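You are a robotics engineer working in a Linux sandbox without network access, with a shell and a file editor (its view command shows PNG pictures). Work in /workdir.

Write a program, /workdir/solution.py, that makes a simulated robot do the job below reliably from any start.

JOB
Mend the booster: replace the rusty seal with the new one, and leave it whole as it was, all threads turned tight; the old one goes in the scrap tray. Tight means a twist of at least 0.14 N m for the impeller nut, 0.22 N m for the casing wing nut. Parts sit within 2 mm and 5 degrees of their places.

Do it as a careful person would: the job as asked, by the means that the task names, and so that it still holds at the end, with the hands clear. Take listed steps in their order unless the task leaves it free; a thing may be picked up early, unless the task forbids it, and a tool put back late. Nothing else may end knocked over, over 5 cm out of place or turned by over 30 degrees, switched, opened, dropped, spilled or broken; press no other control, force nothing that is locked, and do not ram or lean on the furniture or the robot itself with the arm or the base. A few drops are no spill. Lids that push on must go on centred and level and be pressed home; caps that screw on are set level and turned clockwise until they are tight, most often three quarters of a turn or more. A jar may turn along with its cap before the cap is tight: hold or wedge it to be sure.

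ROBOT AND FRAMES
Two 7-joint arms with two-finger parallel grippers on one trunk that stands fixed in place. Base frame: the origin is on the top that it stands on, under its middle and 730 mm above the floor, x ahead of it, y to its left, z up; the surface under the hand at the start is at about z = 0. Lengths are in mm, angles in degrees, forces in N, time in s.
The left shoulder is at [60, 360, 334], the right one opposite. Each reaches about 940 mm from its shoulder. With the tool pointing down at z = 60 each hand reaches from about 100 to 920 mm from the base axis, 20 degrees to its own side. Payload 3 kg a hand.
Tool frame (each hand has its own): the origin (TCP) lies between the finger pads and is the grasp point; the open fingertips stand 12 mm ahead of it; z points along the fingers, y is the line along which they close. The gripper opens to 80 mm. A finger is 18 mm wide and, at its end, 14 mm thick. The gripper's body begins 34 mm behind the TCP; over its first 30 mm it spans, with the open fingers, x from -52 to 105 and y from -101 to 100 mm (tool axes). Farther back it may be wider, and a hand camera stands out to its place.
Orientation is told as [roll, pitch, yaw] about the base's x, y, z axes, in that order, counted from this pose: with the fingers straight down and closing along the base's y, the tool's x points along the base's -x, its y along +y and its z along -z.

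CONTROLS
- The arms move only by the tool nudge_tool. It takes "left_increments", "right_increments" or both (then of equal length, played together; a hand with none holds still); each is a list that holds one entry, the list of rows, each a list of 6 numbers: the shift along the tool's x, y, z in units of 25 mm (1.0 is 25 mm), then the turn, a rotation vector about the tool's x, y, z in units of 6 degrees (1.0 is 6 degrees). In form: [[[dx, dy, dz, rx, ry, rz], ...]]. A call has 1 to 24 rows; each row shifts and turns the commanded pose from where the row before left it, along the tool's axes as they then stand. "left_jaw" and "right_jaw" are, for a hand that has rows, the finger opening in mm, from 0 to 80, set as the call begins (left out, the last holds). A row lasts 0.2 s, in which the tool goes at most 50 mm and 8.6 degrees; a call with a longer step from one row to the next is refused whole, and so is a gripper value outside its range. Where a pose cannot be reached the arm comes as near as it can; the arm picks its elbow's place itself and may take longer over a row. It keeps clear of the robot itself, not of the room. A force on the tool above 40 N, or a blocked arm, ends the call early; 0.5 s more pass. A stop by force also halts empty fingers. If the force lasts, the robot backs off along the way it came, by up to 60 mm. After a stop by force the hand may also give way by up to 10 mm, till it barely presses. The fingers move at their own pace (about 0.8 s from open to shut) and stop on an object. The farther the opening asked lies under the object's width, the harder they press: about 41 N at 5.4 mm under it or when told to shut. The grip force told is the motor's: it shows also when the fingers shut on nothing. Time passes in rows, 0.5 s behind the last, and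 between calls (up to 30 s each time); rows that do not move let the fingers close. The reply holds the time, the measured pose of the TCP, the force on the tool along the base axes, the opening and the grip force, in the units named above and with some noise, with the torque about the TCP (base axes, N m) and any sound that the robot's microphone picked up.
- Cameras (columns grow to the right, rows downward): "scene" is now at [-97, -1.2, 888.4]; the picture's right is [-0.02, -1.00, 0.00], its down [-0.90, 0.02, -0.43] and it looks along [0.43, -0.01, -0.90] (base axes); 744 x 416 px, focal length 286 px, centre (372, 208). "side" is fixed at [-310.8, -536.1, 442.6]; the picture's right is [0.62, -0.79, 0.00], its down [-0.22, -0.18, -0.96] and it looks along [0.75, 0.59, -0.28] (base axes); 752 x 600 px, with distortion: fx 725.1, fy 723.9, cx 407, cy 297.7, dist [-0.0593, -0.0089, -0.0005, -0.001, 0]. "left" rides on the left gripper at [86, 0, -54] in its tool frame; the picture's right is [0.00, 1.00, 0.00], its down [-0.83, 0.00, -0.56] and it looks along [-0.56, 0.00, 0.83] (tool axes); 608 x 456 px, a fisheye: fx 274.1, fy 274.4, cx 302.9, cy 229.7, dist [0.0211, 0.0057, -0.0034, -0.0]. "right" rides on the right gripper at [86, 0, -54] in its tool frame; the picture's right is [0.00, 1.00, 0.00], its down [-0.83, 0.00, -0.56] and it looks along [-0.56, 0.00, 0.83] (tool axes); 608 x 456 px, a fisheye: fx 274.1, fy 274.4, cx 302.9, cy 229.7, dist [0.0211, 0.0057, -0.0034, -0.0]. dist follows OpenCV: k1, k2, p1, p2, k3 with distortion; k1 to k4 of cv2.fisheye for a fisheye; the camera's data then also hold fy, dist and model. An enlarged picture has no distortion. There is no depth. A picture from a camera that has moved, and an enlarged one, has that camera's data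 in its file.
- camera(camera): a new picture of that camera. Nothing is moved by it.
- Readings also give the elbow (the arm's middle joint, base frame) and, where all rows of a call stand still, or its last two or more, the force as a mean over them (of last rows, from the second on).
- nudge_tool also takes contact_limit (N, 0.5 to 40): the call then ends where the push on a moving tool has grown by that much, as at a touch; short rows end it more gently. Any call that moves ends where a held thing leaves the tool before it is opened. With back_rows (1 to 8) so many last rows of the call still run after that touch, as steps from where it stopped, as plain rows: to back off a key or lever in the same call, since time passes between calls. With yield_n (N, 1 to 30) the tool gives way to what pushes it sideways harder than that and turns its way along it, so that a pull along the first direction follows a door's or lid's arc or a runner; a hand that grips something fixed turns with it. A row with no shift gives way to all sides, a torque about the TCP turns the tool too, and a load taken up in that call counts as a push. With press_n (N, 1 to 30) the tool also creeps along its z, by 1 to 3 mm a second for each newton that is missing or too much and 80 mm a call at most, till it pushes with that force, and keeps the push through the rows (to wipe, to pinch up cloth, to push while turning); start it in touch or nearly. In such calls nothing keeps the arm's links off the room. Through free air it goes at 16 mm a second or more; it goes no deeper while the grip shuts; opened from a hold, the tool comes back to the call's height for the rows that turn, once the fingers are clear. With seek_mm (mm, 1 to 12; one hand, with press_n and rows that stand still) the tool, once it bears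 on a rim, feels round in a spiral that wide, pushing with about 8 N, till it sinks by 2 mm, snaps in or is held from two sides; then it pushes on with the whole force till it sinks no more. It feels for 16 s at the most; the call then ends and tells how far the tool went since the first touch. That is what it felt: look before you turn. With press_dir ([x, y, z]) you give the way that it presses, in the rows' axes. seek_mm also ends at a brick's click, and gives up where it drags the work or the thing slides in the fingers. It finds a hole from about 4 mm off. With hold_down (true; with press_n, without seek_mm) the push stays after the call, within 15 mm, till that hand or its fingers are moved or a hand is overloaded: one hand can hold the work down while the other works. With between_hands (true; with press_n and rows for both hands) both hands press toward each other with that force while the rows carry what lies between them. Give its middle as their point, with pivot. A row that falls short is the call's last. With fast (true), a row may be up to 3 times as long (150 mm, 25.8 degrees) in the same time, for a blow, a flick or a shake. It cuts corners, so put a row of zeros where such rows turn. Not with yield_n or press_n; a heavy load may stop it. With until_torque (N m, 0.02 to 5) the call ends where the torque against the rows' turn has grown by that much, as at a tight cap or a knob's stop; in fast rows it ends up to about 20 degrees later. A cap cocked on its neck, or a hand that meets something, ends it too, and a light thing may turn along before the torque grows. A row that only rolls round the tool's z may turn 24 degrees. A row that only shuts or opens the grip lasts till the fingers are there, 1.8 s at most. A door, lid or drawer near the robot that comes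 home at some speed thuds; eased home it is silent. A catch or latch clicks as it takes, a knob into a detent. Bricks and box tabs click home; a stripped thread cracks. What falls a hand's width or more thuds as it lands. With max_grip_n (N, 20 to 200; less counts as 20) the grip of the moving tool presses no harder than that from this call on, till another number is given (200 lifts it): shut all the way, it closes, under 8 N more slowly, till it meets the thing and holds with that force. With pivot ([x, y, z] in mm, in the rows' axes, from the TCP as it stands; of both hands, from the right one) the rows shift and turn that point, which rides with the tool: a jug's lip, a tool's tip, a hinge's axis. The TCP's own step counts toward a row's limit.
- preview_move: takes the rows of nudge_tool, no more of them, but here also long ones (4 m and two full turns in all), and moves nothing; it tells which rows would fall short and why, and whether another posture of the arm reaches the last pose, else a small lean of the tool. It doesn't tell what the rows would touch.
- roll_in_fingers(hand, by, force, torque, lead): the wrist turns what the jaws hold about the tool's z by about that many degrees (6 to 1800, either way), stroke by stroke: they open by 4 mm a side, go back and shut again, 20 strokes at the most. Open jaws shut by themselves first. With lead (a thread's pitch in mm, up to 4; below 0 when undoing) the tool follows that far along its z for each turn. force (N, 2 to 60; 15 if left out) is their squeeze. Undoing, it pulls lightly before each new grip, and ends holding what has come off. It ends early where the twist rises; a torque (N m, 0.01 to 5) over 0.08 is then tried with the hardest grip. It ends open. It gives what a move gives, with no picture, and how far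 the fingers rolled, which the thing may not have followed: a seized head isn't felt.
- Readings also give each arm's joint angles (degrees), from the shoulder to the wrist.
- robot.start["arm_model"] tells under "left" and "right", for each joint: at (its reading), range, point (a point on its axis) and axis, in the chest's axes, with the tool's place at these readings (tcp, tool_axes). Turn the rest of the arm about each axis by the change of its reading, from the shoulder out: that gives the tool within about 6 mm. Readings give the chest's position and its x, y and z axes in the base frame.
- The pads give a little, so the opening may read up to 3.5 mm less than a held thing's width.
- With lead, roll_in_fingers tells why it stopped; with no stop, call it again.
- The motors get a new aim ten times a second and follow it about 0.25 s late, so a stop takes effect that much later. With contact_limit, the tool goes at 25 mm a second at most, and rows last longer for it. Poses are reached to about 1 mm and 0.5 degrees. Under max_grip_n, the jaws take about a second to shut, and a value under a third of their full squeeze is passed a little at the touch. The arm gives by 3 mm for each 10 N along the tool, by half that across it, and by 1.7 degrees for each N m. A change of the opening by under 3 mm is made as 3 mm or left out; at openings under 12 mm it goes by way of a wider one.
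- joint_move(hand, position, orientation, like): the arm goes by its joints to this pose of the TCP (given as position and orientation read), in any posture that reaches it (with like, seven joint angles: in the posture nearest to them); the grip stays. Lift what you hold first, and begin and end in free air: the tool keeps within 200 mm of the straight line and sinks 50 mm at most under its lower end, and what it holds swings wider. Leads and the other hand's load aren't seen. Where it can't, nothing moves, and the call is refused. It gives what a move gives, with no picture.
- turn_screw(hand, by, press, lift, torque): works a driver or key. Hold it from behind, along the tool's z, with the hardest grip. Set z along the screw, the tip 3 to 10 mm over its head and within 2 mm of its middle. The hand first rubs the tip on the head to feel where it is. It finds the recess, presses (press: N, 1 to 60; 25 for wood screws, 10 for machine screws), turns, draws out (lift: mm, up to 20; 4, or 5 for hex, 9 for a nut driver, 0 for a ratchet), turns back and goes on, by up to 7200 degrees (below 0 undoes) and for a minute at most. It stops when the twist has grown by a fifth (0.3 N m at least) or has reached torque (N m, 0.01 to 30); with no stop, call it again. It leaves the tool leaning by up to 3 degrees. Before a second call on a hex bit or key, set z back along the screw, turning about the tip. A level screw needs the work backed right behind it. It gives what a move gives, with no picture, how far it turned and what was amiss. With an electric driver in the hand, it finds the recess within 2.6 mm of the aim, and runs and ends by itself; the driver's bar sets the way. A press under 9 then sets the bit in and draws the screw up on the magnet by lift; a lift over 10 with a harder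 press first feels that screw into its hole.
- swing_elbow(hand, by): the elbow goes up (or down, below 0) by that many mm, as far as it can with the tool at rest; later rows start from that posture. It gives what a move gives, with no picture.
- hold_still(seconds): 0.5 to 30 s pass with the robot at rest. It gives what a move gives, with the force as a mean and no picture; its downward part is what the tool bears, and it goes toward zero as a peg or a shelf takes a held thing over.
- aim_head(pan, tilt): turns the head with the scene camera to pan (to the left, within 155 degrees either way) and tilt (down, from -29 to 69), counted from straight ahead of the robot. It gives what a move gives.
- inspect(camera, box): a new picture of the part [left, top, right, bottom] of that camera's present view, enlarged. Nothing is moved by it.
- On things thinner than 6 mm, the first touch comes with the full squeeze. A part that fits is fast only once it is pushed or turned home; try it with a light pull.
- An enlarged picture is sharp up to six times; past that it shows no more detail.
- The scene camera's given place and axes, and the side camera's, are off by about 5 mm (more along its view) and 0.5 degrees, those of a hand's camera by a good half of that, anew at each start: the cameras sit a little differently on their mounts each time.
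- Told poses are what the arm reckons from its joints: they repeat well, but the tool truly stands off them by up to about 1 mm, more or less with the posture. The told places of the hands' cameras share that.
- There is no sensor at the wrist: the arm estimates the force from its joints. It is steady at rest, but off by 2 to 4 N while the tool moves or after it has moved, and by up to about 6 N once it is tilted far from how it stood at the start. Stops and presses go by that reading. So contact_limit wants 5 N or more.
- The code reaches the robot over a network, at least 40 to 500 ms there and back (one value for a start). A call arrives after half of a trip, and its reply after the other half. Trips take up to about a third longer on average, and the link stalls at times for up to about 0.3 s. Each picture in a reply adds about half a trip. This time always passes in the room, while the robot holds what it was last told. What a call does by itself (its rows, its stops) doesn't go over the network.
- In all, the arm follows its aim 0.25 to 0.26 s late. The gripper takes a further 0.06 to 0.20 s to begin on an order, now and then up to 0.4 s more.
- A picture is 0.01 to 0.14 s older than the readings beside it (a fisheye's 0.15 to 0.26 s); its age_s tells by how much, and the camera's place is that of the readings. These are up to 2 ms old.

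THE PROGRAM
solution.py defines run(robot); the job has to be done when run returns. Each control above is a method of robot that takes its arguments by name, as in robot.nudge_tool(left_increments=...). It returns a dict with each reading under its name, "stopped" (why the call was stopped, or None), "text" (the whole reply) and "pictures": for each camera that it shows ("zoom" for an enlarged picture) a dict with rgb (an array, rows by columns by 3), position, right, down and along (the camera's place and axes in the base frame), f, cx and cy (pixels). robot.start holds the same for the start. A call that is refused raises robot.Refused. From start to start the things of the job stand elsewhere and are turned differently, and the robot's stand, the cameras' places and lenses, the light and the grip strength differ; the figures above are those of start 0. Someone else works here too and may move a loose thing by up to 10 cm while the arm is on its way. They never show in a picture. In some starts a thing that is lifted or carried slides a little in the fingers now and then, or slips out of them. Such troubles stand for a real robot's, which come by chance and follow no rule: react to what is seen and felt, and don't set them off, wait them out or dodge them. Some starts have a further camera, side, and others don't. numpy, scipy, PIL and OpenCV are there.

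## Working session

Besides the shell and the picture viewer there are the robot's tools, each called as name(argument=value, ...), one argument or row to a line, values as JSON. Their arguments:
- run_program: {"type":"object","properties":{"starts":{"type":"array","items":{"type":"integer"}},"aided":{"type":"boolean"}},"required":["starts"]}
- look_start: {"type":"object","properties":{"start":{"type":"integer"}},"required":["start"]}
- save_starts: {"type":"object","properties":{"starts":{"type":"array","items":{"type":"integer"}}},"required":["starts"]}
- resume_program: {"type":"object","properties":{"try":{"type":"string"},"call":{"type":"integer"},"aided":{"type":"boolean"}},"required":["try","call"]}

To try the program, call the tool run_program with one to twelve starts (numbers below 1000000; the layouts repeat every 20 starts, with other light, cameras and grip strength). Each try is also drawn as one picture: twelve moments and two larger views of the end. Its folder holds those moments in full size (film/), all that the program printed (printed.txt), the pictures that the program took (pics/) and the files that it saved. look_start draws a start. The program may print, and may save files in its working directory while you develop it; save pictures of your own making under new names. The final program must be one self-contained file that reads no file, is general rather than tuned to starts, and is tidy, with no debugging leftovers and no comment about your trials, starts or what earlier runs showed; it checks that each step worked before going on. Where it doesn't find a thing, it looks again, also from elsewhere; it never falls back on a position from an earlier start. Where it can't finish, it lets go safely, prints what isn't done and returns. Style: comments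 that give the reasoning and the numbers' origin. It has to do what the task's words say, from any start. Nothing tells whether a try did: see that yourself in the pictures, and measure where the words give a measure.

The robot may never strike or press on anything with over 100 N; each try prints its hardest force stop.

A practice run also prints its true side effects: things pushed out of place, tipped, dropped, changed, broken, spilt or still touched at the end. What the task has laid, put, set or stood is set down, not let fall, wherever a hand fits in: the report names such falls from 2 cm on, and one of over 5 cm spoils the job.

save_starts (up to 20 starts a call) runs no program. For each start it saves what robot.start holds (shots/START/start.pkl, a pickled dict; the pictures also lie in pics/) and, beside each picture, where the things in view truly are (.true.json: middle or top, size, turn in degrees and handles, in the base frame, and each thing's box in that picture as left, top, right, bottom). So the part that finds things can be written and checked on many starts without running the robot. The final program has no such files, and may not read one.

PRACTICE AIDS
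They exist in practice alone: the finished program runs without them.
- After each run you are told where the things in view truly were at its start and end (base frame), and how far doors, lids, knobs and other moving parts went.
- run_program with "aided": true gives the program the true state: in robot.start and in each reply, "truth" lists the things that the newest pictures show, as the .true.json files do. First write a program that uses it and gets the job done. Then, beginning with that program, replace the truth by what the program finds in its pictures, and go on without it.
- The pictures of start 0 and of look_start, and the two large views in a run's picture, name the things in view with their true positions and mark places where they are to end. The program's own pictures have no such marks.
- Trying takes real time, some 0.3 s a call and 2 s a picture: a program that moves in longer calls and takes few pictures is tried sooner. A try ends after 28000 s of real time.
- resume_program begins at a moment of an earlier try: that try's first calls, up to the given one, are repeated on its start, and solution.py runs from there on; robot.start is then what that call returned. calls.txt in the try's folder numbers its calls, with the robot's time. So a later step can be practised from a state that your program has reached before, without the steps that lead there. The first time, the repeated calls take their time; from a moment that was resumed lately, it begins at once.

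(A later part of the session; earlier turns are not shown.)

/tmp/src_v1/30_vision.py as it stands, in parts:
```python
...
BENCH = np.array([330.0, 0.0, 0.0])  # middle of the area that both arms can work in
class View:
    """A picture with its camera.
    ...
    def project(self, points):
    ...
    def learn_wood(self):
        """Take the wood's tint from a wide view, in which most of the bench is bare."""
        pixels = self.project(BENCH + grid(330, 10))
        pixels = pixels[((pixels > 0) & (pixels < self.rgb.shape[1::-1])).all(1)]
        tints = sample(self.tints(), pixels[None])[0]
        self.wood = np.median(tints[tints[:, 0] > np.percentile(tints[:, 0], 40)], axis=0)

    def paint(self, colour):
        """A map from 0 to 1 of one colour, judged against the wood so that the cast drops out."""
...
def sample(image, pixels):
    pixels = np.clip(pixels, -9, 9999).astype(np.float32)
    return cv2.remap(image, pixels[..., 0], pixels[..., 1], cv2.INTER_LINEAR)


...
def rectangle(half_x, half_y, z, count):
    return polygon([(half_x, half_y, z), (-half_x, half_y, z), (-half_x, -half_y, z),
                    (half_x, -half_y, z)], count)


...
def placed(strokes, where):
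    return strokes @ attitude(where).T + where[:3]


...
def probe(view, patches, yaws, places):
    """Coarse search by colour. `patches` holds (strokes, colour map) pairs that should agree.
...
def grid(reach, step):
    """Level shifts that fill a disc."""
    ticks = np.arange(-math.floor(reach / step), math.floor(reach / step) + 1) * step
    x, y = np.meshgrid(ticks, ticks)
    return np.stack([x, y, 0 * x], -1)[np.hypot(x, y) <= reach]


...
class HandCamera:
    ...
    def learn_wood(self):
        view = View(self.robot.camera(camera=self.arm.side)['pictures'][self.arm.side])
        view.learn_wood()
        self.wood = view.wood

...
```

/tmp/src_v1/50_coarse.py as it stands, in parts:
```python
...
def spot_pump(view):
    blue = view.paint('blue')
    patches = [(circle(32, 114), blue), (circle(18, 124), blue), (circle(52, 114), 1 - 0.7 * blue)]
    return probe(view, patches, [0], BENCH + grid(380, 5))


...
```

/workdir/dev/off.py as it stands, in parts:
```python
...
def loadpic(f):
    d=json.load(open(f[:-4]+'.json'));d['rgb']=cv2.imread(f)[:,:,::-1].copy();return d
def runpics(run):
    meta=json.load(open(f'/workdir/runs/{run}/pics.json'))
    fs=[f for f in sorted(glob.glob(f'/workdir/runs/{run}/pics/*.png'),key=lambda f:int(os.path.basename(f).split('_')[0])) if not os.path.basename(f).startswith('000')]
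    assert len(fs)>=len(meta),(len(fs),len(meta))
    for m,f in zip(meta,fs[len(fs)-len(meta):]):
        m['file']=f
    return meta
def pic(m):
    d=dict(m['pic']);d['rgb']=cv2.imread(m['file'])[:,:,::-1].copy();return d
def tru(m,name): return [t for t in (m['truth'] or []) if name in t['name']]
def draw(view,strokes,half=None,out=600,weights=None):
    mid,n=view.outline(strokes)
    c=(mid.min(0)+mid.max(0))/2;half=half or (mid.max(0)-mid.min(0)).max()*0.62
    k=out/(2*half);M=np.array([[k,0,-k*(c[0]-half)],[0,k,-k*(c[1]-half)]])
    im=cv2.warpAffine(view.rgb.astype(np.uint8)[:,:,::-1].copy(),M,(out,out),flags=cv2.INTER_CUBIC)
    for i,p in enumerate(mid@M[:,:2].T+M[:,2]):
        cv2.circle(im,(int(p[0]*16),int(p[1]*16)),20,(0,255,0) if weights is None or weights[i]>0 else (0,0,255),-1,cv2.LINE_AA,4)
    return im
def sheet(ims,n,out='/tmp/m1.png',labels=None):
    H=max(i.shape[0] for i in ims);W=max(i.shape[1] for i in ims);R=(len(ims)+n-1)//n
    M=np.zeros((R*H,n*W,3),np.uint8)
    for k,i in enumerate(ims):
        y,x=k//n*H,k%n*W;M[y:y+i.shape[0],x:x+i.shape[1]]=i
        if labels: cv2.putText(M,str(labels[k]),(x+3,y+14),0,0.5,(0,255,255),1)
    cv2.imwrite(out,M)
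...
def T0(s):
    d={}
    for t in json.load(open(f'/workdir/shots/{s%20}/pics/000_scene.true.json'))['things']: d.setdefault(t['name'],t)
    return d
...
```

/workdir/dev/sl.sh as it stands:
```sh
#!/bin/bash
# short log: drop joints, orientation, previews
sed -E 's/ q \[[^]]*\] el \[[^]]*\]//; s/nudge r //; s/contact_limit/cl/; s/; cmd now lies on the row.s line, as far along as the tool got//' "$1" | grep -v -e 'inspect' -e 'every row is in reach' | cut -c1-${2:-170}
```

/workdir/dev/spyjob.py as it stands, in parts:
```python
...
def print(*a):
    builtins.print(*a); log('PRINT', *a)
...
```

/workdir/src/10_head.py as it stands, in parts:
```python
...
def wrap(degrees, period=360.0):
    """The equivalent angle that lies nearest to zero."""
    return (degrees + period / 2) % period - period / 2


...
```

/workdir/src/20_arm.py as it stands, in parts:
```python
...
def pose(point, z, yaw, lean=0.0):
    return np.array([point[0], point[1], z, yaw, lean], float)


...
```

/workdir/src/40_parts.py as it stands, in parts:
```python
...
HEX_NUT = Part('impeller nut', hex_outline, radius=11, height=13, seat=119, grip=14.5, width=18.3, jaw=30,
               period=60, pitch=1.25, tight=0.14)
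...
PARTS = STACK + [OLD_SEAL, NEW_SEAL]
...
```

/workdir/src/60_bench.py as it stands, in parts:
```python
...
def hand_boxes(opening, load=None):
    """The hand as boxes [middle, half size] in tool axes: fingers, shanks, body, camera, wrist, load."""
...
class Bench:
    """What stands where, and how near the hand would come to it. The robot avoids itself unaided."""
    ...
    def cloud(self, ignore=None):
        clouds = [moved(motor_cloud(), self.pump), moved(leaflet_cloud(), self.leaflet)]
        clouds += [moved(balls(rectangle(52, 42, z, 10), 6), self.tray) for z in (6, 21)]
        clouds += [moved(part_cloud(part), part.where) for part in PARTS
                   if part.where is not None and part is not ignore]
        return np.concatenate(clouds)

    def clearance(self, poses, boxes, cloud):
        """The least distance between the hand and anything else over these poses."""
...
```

```bash
cd /workdir && dev/sl.sh /tmp/l.txt 170 | grep -v preview | cut -c1-175 | tail -n +90; for s in 42 133; do echo == $s; sed -n '/STEP install new seal/,/STEP install spacer/p' runs/025_start$s/log.txt > /tmp/l2.txt;  dev/sl.sh /tmp/l2.txt 170 | tail -11; done; cat > /tmp/dbg.py <<'E'
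import sys; sys.path.insert(0,'/workdir/dev')
from off import *
import pickle
s=pickle.load(open('/workdir/runs/025_start155/state_install_impeller_nut.pkl','rb'))
s0=pickle.load(open('/workdir/runs/025_start155/state_remove_impeller.pkl','rb'))
for st in (s0,s):
    b=Bench(np.array([60,-360.])); b.pump,b.tray,b.leaflet=st['pump'],st['tray'],st['leaflet']
    for p,(w,h) in zip(PARTS,st['parts']): p.where,p.home=w,h
    print(b.tray,[(p.name,None if p.where is None else p.where[:3]) for p in PARTS])
    for yaw in (40,100,160,-20): print(yaw,b.clearance([pose((195,-30),14.5,yaw)],hand_boxes(30),b.cloud(HEX_NUT)))
    print('start',b.clearance([pose((195,-30),215,30)],hand_boxes(30),b.cloud(HEX_NUT)))
E
python3 /tmp/dbg.py
```

```text
  #478 t796 20 cl=28.0 [305.1, 41.4, 110.0] [0.0, 0.2, 90.1] F [-4.0, -4.9, 16.9] Mz 0.1 op 26.8 g 41.5  
  #479 t798 1 jaw=42.0 [305.1, 41.4, 109.7] [0.1, 0.3, 90.0] F [-0.1, -0.4, -0.7] Mz 0.11 op 41.8 g 0.2  
  #480 t799 3  [304.6, 40.6, 132.6] [0.1, 0.3, 90.0] F [0.4, -1.1, -2.2] Mz -0.11 op 41.8 g 0.0  
  #481 t800 3 jaw=16.0 [304.7, 40.7, 132.4] [0.1, 0.3, 90.0] F [0.3, -1.0, -2.2] Mz -0.11 op 16.0 g 0.0  
  #482 t806 23 cl=31.0 [304.8, 40.4, 110.9] [0.0, 0.0, 90.0] F [-0.4, 0.0, 0.2] Mz -0.02 op 16.0 g 0.0  22: TOUCH 
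  #483 t807 3  [304.6, 39.8, 132.2] [0.0, 0.0, 90.0] F [-0.2, -0.1, -1.1] Mz -0.28 op 16.0 g 0.0  
  #484 t808 3  [304.8, 40.4, 215.3] [0.0, 0.0, 90.0] F [-0.9, 0.5, -1.2] Mz -0.18 op 16.0 g 0.1  
  #486 t810 4 jaw=42.0 [305.5, 41.5, 161.1] [0.0, 0.0, 90.0] F [0.3, -1.0, -1.3] Mz -0.04 op 41.8 g 0.0  
FIT pump new seal [305.04  40.55  82.69   0.12   0.     0.  ] share 0.84 guess [ 0.  -0.1  0.7  0.   0.   0. ] true [305.  40.  82.  81.   0.   0.]
STEP install spacer 487
== 42
  #337 t651 24 cl=7 [304.6, 40.5, 128.3] [0.2, 0.1, 89.9] F [0.2, -1.5, 0.0] Mz -0.12 op 27.1 g 31.9  20: TOUCH 
  #338 t655 18 cl=28.0 [304.9, 41.1, 106.9] [0.1, 0.0, 89.9] F [-1.4, -7.5, 14.5] Mz 0.01 op 27.1 g 32.6  
  #339 t657 1 jaw=42.0 [304.8, 41.1, 106.8] [0.1, 0.1, 89.9] F [0.7, -1.7, 3.2] Mz 0.01 op 42.0 g 0.0  
  #340 t658 3  [303.9, 40.5, 132.1] [0.1, 0.0, 89.9] F [1.8, -1.4, -1.3] Mz -0.17 op 42.0 g 0.1  
  #341 t660 3 jaw=16.0 [305.2, 40.4, 131.7] [0.1, 0.1, 89.9] F [0.7, -1.5, -0.2] Mz -0.15 op 16.0 g 0.2  
  #342 t665 23 cl=31.0 [305.6, 40.8, 110.6] [0.0, 0.0, 89.9] F [-4.7, -9.0, 22.7] Mz -0.11 op 16.0 g 0.1  
  #343 t667 4  [304.9, 40.7, 132.7] [0.1, 0.0, 89.9] F [0.6, -1.6, -0.9] Mz -0.31 op 16.0 g 0.0  
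  #344 t668 3  [304.4, 41.1, 215.3] [-0.3, 0.1, 89.8] F [-0.2, -1.5, 0.6] Mz -0.2 op 16.0 g 0.0  
  #346 t670 4 jaw=42.0 [305.0, 41.5, 160.5] [-0.3, 0.1, 90.3] F [-0.5, -2.1, 2.4] Mz -0.16 op 42.0 g 0.1  
FIT pump new seal [304.74  40.92  82.25   0.16   0.     0.  ] share 0.79 guess [ 0.1 -0.   0.3  0.   0.   0. ] true [305.  40.  82. 159.   0.   0.]
STEP install spacer 347
== 133
  #392 t660 24 cl=7 [255.0, -10.1, 130.1] [-0.1, 0.4, 90.3] F [1.0, -1.3, -0.7] Mz -0.02 op 26.9 g 31.7  19: TOUCH 
  #393 t664 19 cl=28.0 [255.0, -9.6, 109.1] [-0.1, 0.1, 90.4] F [-2.2, -4.8, 19.4] Mz 0.19 op 26.9 g 32.3  
  #394 t665 1 jaw=42.0 [255.0, -9.6, 109.0] [-0.1, 0.1, 90.4] F [2.0, -0.9, 2.9] Mz 0.17 op 42.1 g 0.0  
  #395 t666 2  [254.7, -10.2, 132.3] [-0.1, 0.4, 90.1] F [2.2, -1.3, -0.1] Mz 0.08 op 42.1 g 0.0  
  #396 t668 3 jaw=16.0 [255.0, -9.2, 132.1] [-0.1, -0.1, 90.1] F [2.0, -1.8, -0.4] Mz 0.01 op 16.0 g 0.0  
  #397 t673 23 cl=31.0 [255.2, -9.6, 110.4] [0.0, -0.1, 90.1] F [-0.9, -6.8, 21.3] Mz -0.11 op 16.0 g 0.0  
  #398 t674 4  [255.8, -9.6, 133.5] [-0.1, -0.1, 90.0] F [2.1, -0.4, 0.1] Mz 0.11 op 16.0 g 0.1  
  #399 t675 3  [255.6, -9.7, 215.5] [-0.1, -0.1, 90.0] F [2.5, -0.7, 0.4] Mz 0.15 op 16.0 g 0.1  
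  #401 t677 4 jaw=42.0 [254.8, -9.5, 160.7] [0.4, -0.1, 90.0] F [0.9, -0.3, 2.0] Mz 0.0 op 42.1 g 0.0  
FIT pump new seal [255.33  -9.26  82.67  -0.18   0.     0.  ] share 0.78 guess [0.3 0.  0.7 0.  0.  0. ] true [255. -10.  82. 247.   0.   0.]
STEP install spacer 402
[ 273.02 -105.39    0.     35.      0.      0.  ] [('left wing nut', array([ 419.7 , -254.79,    0.  ])), ('right wing nut', array([ 494.51, -270.06,    0.  ])), ('casing', array([ 390.56, -375.73,    0.  ])), ('impeller nut', array([195.45, -30.17,   0.  ])), ('impeller', array([305.02,  40.61, 107.  ])), ('spacer', array([305.02,  40.61,  98.  ])), ('rusty seal', array([305.02,  40.61,  82.  ])), ('new seal', array([82.23, 62.41,  0.  ]))]
40 15.846855592763916
100 -10.0
160 -10.0
-20 -10.0
start 112.88547498990094
[271.02 -95.39   0.    30.     0.     0.  ] [('left wing nut', array([ 419.7 , -254.79,    0.  ])), ('right wing nut', array([ 494.51, -270.06,    0.  ])), ('casing', array([ 390.56, -375.73,    0.  ])), ('impeller nut', array([195.45, -30.17,   0.  ])), ('impeller', array([305.02,  40.61, 107.  ])), ('spacer', array([305.02,  40.61,  98.  ])), ('rusty seal', array([272.7 , -93.59,   4.  ])), ('new seal', array([305.02,  40.61,  82.  ]))]
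40 3.49053454154971
100 -10.0
160 -10.0
-20 -10.0
start 112.88547498990094
```

```bash
cd /workdir && for s in 21 42 63 84 109 133 155 178; do echo == $s; grep -A1 "FIT held" runs/025_start$s/log.txt | grep -v '^--' | paste - - | sed -E 's/FIT held //; s/\[[^]]*\] share/share/; s/ +/ /g' | cut -c1-140; done | awk '/^==/ || $NF>0.7'; python3 - <<'E'
import sys; sys.path.insert(0,'/workdir/dev')
from off import *
for s in (6,16,3):
    v=View(loadpic(f'/workdir/shots/{s}/pics/000_scene.png'))
    im=v.rgb.astype(np.uint8)[:,:,::-1].copy()
    im=cv2.resize(im,None,fx=1.7,fy=1.7)
    for y in range(-700,801,100):
        p=v.project(np.array([[x,y,0] for x in range(0,901,50)]))*1.7
        cv2.polylines(im,[p.astype(np.int32)],False,(0,255,255) if y%500==0 else (0,200,0),1)
    for x in range(0,901,100):
        p=v.project(np.array([[x,y,0] for y in range(-700,801,50)]))*1.7
        cv2.polylines(im,[p.astype(np.int32)],False,(0,255,255) if x%500==0 else (0,200,0),1)
    cv2.imwrite(f'/tmp/g{s}.png',im[60:620])
cv2.imwrite('/tmp/m1.png',np.vstack([cv2.imread(f'/tmp/g{s}.png') for s in (6,16)]))
E
```

```text
== 21
left wing nut share 0.52 guess [ -1.5 -0.4 -0.1 -28.8 -0.3 1.1] true [304. 48. 201. -13. 0. 0.]	SLIDE 0.79
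right wing nut share 0.64 guess [ 0.5 0.1 1.2 -13.2 0. -0.4] true [305. -68. 202. -4. 0. 0.]	SLIDE 0.93
rusty seal share 0.82 guess [-0.5 0.7 -2.8 0. -0.2 0. ] true [ 284. -207. 192. -1. 2. 0.]	SLIDE 2.16
== 42
casing share 0.68 guess [-0.3 -0.1 -0.6 0. -0. 0. ] true [303.3 40. 142. 0. 0. 0. ]	SLIDE 0.98
== 63
right wing nut share 0.66 guess [-1.8 -0.5 0.6 -9. -0.4 2. ] true [253. -68. 202. 3. 0. 0.]	SLIDE 1.61
casing share 0.65 guess [ 0. -0.3 -0.5 0.1 -0. -0. ] true [254.3 -10. 153. 0. 0. 0. ]	SLIDE 0.81
spacer share 0.89 guess [-0.6 -0.3 -0.4 0. 0.9 -0. ] true [254. -10. 201. 0. 0. 0.]	SLIDE 0.9
rusty seal share 0.85 guess [-0.2 0.3 -1.1 0. 0.1 -0. ] true [ 237. -200. 195. 0. 0. 0.]	SLIDE 0.92
== 84
right wing nut share 0.72 guess [-1. -0.9 -0.9 1.4 -0.2 1.3] true [305. -18. 202. 11. 0. 0.]	SLIDE 0.86
impeller nut share 0.97 guess [ 0.6 0. -0.3 0.5 -0.1 0.3] true [305. 40. 202. 134. 0. 0.]	SLIDE 0.72
== 109
left wing nut share 0.62 guess [ -0.7 -0.6 -1.1 -17.7 -0.4 1. ] true [255. 98. 200. 4. 0. 0.]	SLIDE 0.8
right wing nut share 0.57 guess [-3.1 -0.8 -1.7 0.5 2.5 -9.1] true [255. -18. 202. 14. 0. 0.]	SLIDE 2.42
impeller nut share 0.91 guess [ 0.1 -0.1 0.9 0.1 0.1 -0.2] true [255. 40. 201. 139. 0. 0.]	SLIDE 0.84
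== 133
right wing nut share 0.61 guess [ -3. -0.4 -0.9 -16.5 -0.4 2.2] true [254. -68. 201. -5. 0. 0.]	SLIDE 0.99
casing share 0.47 guess [ 1.9 -0.3 -2.3 -0.8 -0. -1.9] true [254.29 -8.61 139. 2. 2. 0. ]	SLIDE 3.08
== 155
right wing nut share 0.73 guess [-1.3 -0.1 -1.6 0.1 -0.3 1.7] true [305. -18. 201. 9. 0. 0.]	SLIDE 1.07
new seal share 0.96 guess [ 0.4 0.5 0. 0. -1. -0. ] true [305. 41. 142. 88. 0. 0.]	SLIDE 0.75
== 178
right wing nut share 0.65 guess [ 0. 0.1 -1.1 1.4 -0.3 1.3] true [255. -68. 201. 13. 0. 0.]	SLIDE 1.29
casing share 0.66 guess [-0.6 0.7 -0. -0.2 0. 0.2] true [254.3 -10. 153. 0. 0. 0. ]	SLIDE 1.1
impeller nut share 0.89 guess [ 0.5 -0.1 1.4 0.4 0. -0. ] true [255. -10. 202. 136. 0. 0.]	SLIDE 1.04
```

View /tmp/m1.png

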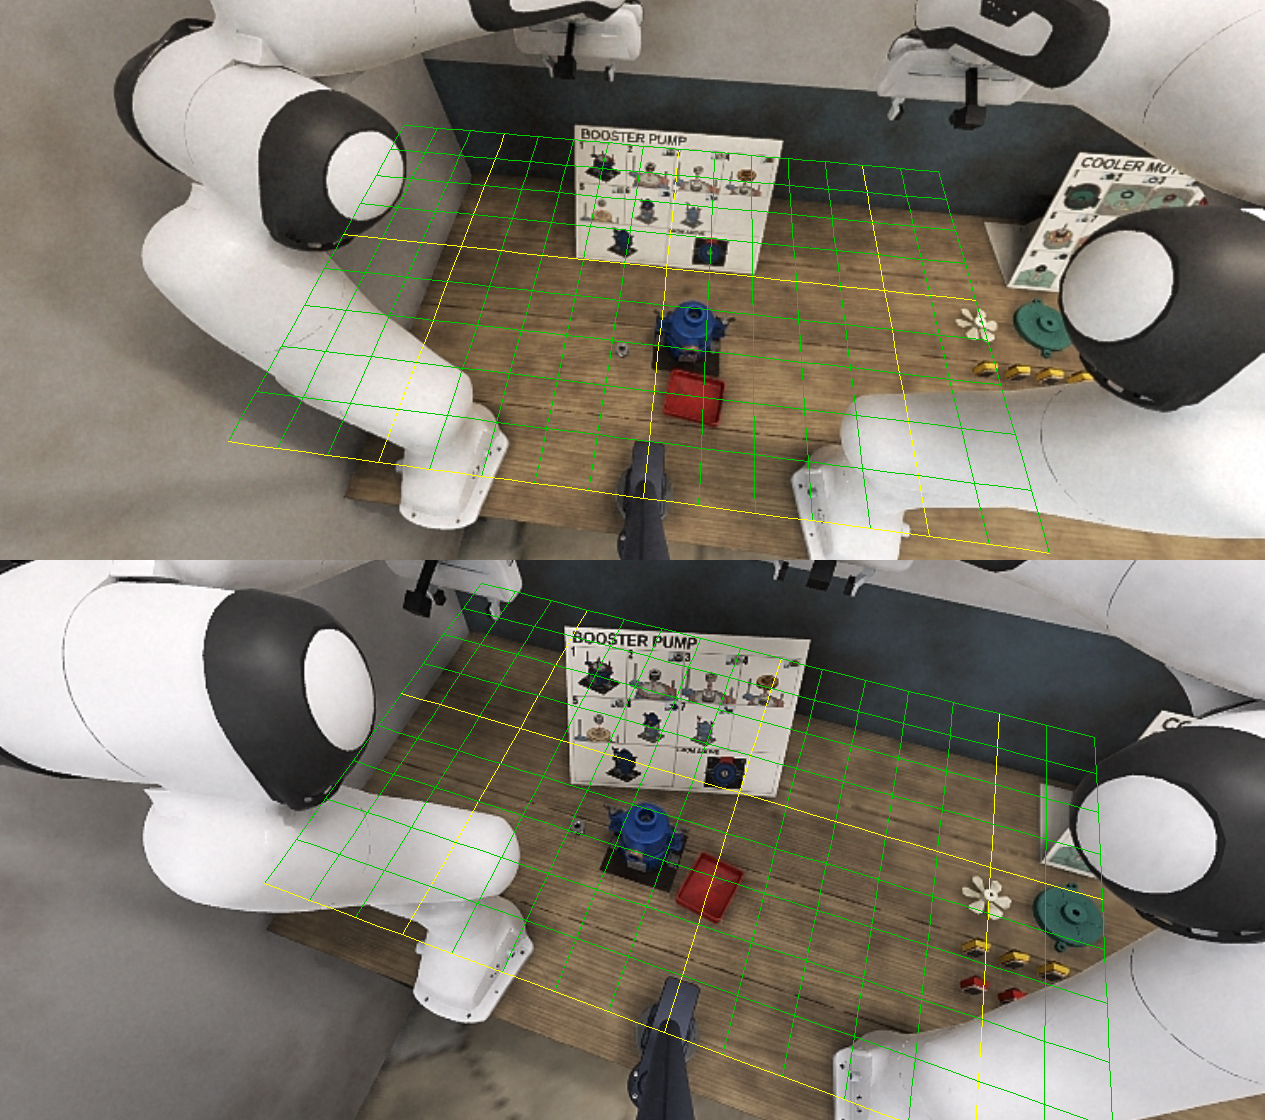

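```bash
cd /workdir
cat > /tmp/a.py <<'E'
import sys; sys.path.insert(0,'/workdir/dev')
from off import *
import pickle
obs=[]
for s in (21,42,63,84,109,133,155,178):
    ms=runpics(f'025_start{s}'); st=pickle.load(open(f'/workdir/runs/025_start{s}/state_scrap_rusty_seal.pkl','rb'))
    for m in ms:
        if m['n']>st['n'] and 'kind' not in m and tru(m,'tray'):
            t=tru(m,'tray')[0]; c=t.get('top') or t['centre']
            v=View(pic(m),st['error'],st['wood']); obs.append((v,np.array([c[0],c[1],0,t['yaw'],0,0.]),s))
print(len(obs))
pickle.dump(obs,open('/tmp/trayobs.pkl','wb'))
sheet([draw(v,placed(np.concatenate([rectangle(50,40,4,6),rectangle(54,44,26,8)]),w),out=420) for v,w,s in obs[:6]],3,labels=[o[2] for o in obs[:6]])
E
python3 /tmp/a.py
```

```text
12
```

View /tmp/m1.png

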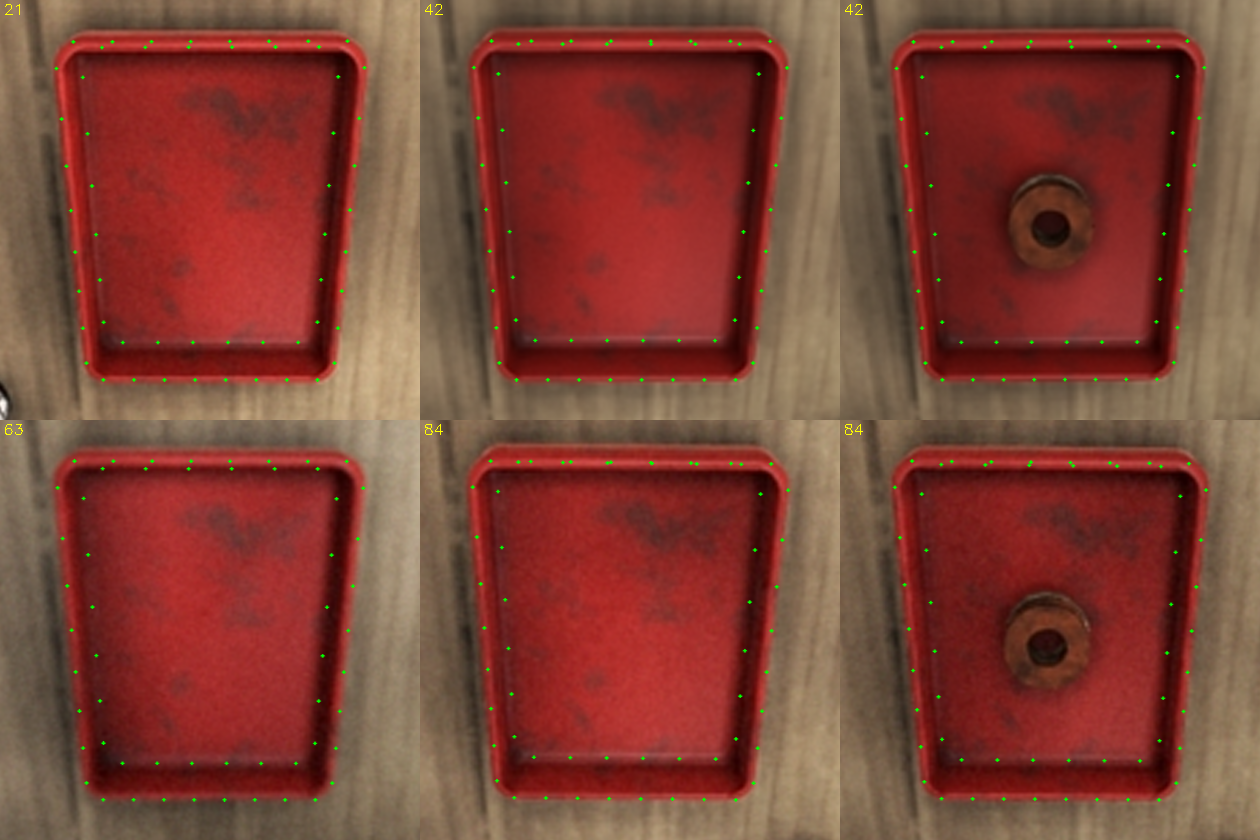

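```bash
cd /workdir && cat > /tmp/a.py <<'E'
import sys; sys.path.insert(0,'/workdir/dev')
from off import *
import pickle,time
obs=pickle.load(open('/tmp/trayobs.pkl','rb'))
def spot_tray(view, around=BENCH, reach=380):
    red = view.paint('red')
    patches = [(rectangle(50, 40, 15, 6), red), (rectangle(25, 20, 4, 2), red),
               (rectangle(64, 54, 15, 6), 1 - 0.8 * red)]
    score, where = probe(view, patches, range(0, 180, 15), around + grid(reach, 8))
    patches = [(rectangle(52.5, 42.5, 25, 12), red), (rectangle(58, 48, 25, 12), 1 - 0.8 * red)]
    return probe(view, patches, where[3] + np.arange(-30, 31, 2), where[:3] + grid(14, 1))
for v,w,s in obs:
    t=time.time(); sc,x=spot_tray(v,w[:3]+[33,21,0],130); print(s,round(sc,2),x[:2]-w[:2],wrap(x[3]-w[3],180),round(time.time()-t,1))
for s in range(20):
    v=View(loadpic(f'/workdir/shots/{s}/pics/000_scene.png')); v.learn_wood(); T=T0(s)
    if 'scrap tray' not in T: continue
    sc,x=spot_tray(v); p=spot_pump(v)[1]; c=T['blue booster casing']['centre']
    wood=v.paint('wood')
    xs,ys=np.arange(100,1000,5.),np.arange(-500,1000,5.)
    X,Y=np.meshgrid(xs,ys,indexing='ij')
    m=sample(wood,v.project(np.dstack([X,Y,0*X])))>0.5
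    m=cv2.morphologyEx(m.astype(np.uint8),cv2.MORPH_OPEN,np.ones((7,7),np.uint8))
    back=xs[m.sum(1)>=20].max(); left=ys[m.sum(0)>=10].max()
    print(s,round(sc,2),x[:2]-T['scrap tray']['top'][:2]-(p[:2]-[c[0]+11.3,c[1]]),wrap(x[3]-T['scrap tray']['yaw'],180),'walls',back-c[0]-11,left-c[1])
    cv2.imwrite(f'/tmp/w{s}.png',m[::-1,::-1]*255)
sheet([cv2.imread(f'/tmp/w{s}.png') for s in range(20) if os.path.exists(f'/tmp/w{s}.png')],4)
E
python3 /tmp/a.py
```

```text
21 1.0 [ 0. -1.] 0.0 0.1
42 1.0 [0. 0.] 0.0 0.1
42 1.0 [ 0. -1.] 0.0 0.1
63 1.0 [ 1. -1.] 0.0 0.1
84 1.0 [ 1. -1.] 0.0 0.1
84 1.0 [ 0. -1.] 0.0 0.1
109 0.99 [ 0. -1.] 1.0 0.1
133 1.0 [0. 0.] -1.0 0.1
133 1.0 [0. 2.] 1.0 0.1
155 1.0 [1. 1.] 0.0 0.1
155 1.0 [1. 1.] 0.0 0.1
178 1.0 [0. 0.] 0.0 0.1
0 0.85 [-1.7 -5. ] 1.0 walls 435.0 600.0
1 0.8 [-1.7  4. ] 0.0 walls 431.0 580.0
2 0.87 [-3.7  0. ] 0.0 walls 436.0 605.0
3 0.88 [-3.7  6. ] 0.0 walls 436.0 580.0
4 0.86 [-2.7 -3. ] 0.0 walls 426.0 595.0
5 0.8 [-3.7 -1. ] -1.0 walls 446.0 610.0
6 0.77 [-3.7  9. ] 1.0 walls 441.0 600.0
7 0.88 [-0.7 -4. ] 0.0 walls 440.0 590.0
8 0.73 [-5.7 -3. ] -1.0 walls 436.0 605.0
9 0.81 [-4.7 -4. ] -1.0 walls 435.0 595.0
10 0.82 [-6.7  5. ] 0.0 walls 441.0 585.0
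11 0.87 [-6.7 -6. ] -1.0 walls 441.0 600.0
12 0.82 [-2.7  0. ] 1.0 walls 440.0 605.0
13 0.79 [-6.7  2. ] 0.0 walls 431.0 590.0
14 0.85 [-2.7 -8. ] 0.0 walls 441.0 595.0
15 0.89 [-3.7 -3. ] 0.0 walls 446.0 595.0
16 0.78 [-5.7 -9. ] 0.0 walls 440.0 605.0
17 0.81 [-5.7  6. ] -1.0 walls 451.0 610.0
18 0.88 [-0.7  1. ] 0.0 walls 441.0 600.0
19 0.75 [-4.7 -2. ] 0.0 walls 430.0 595.0
```

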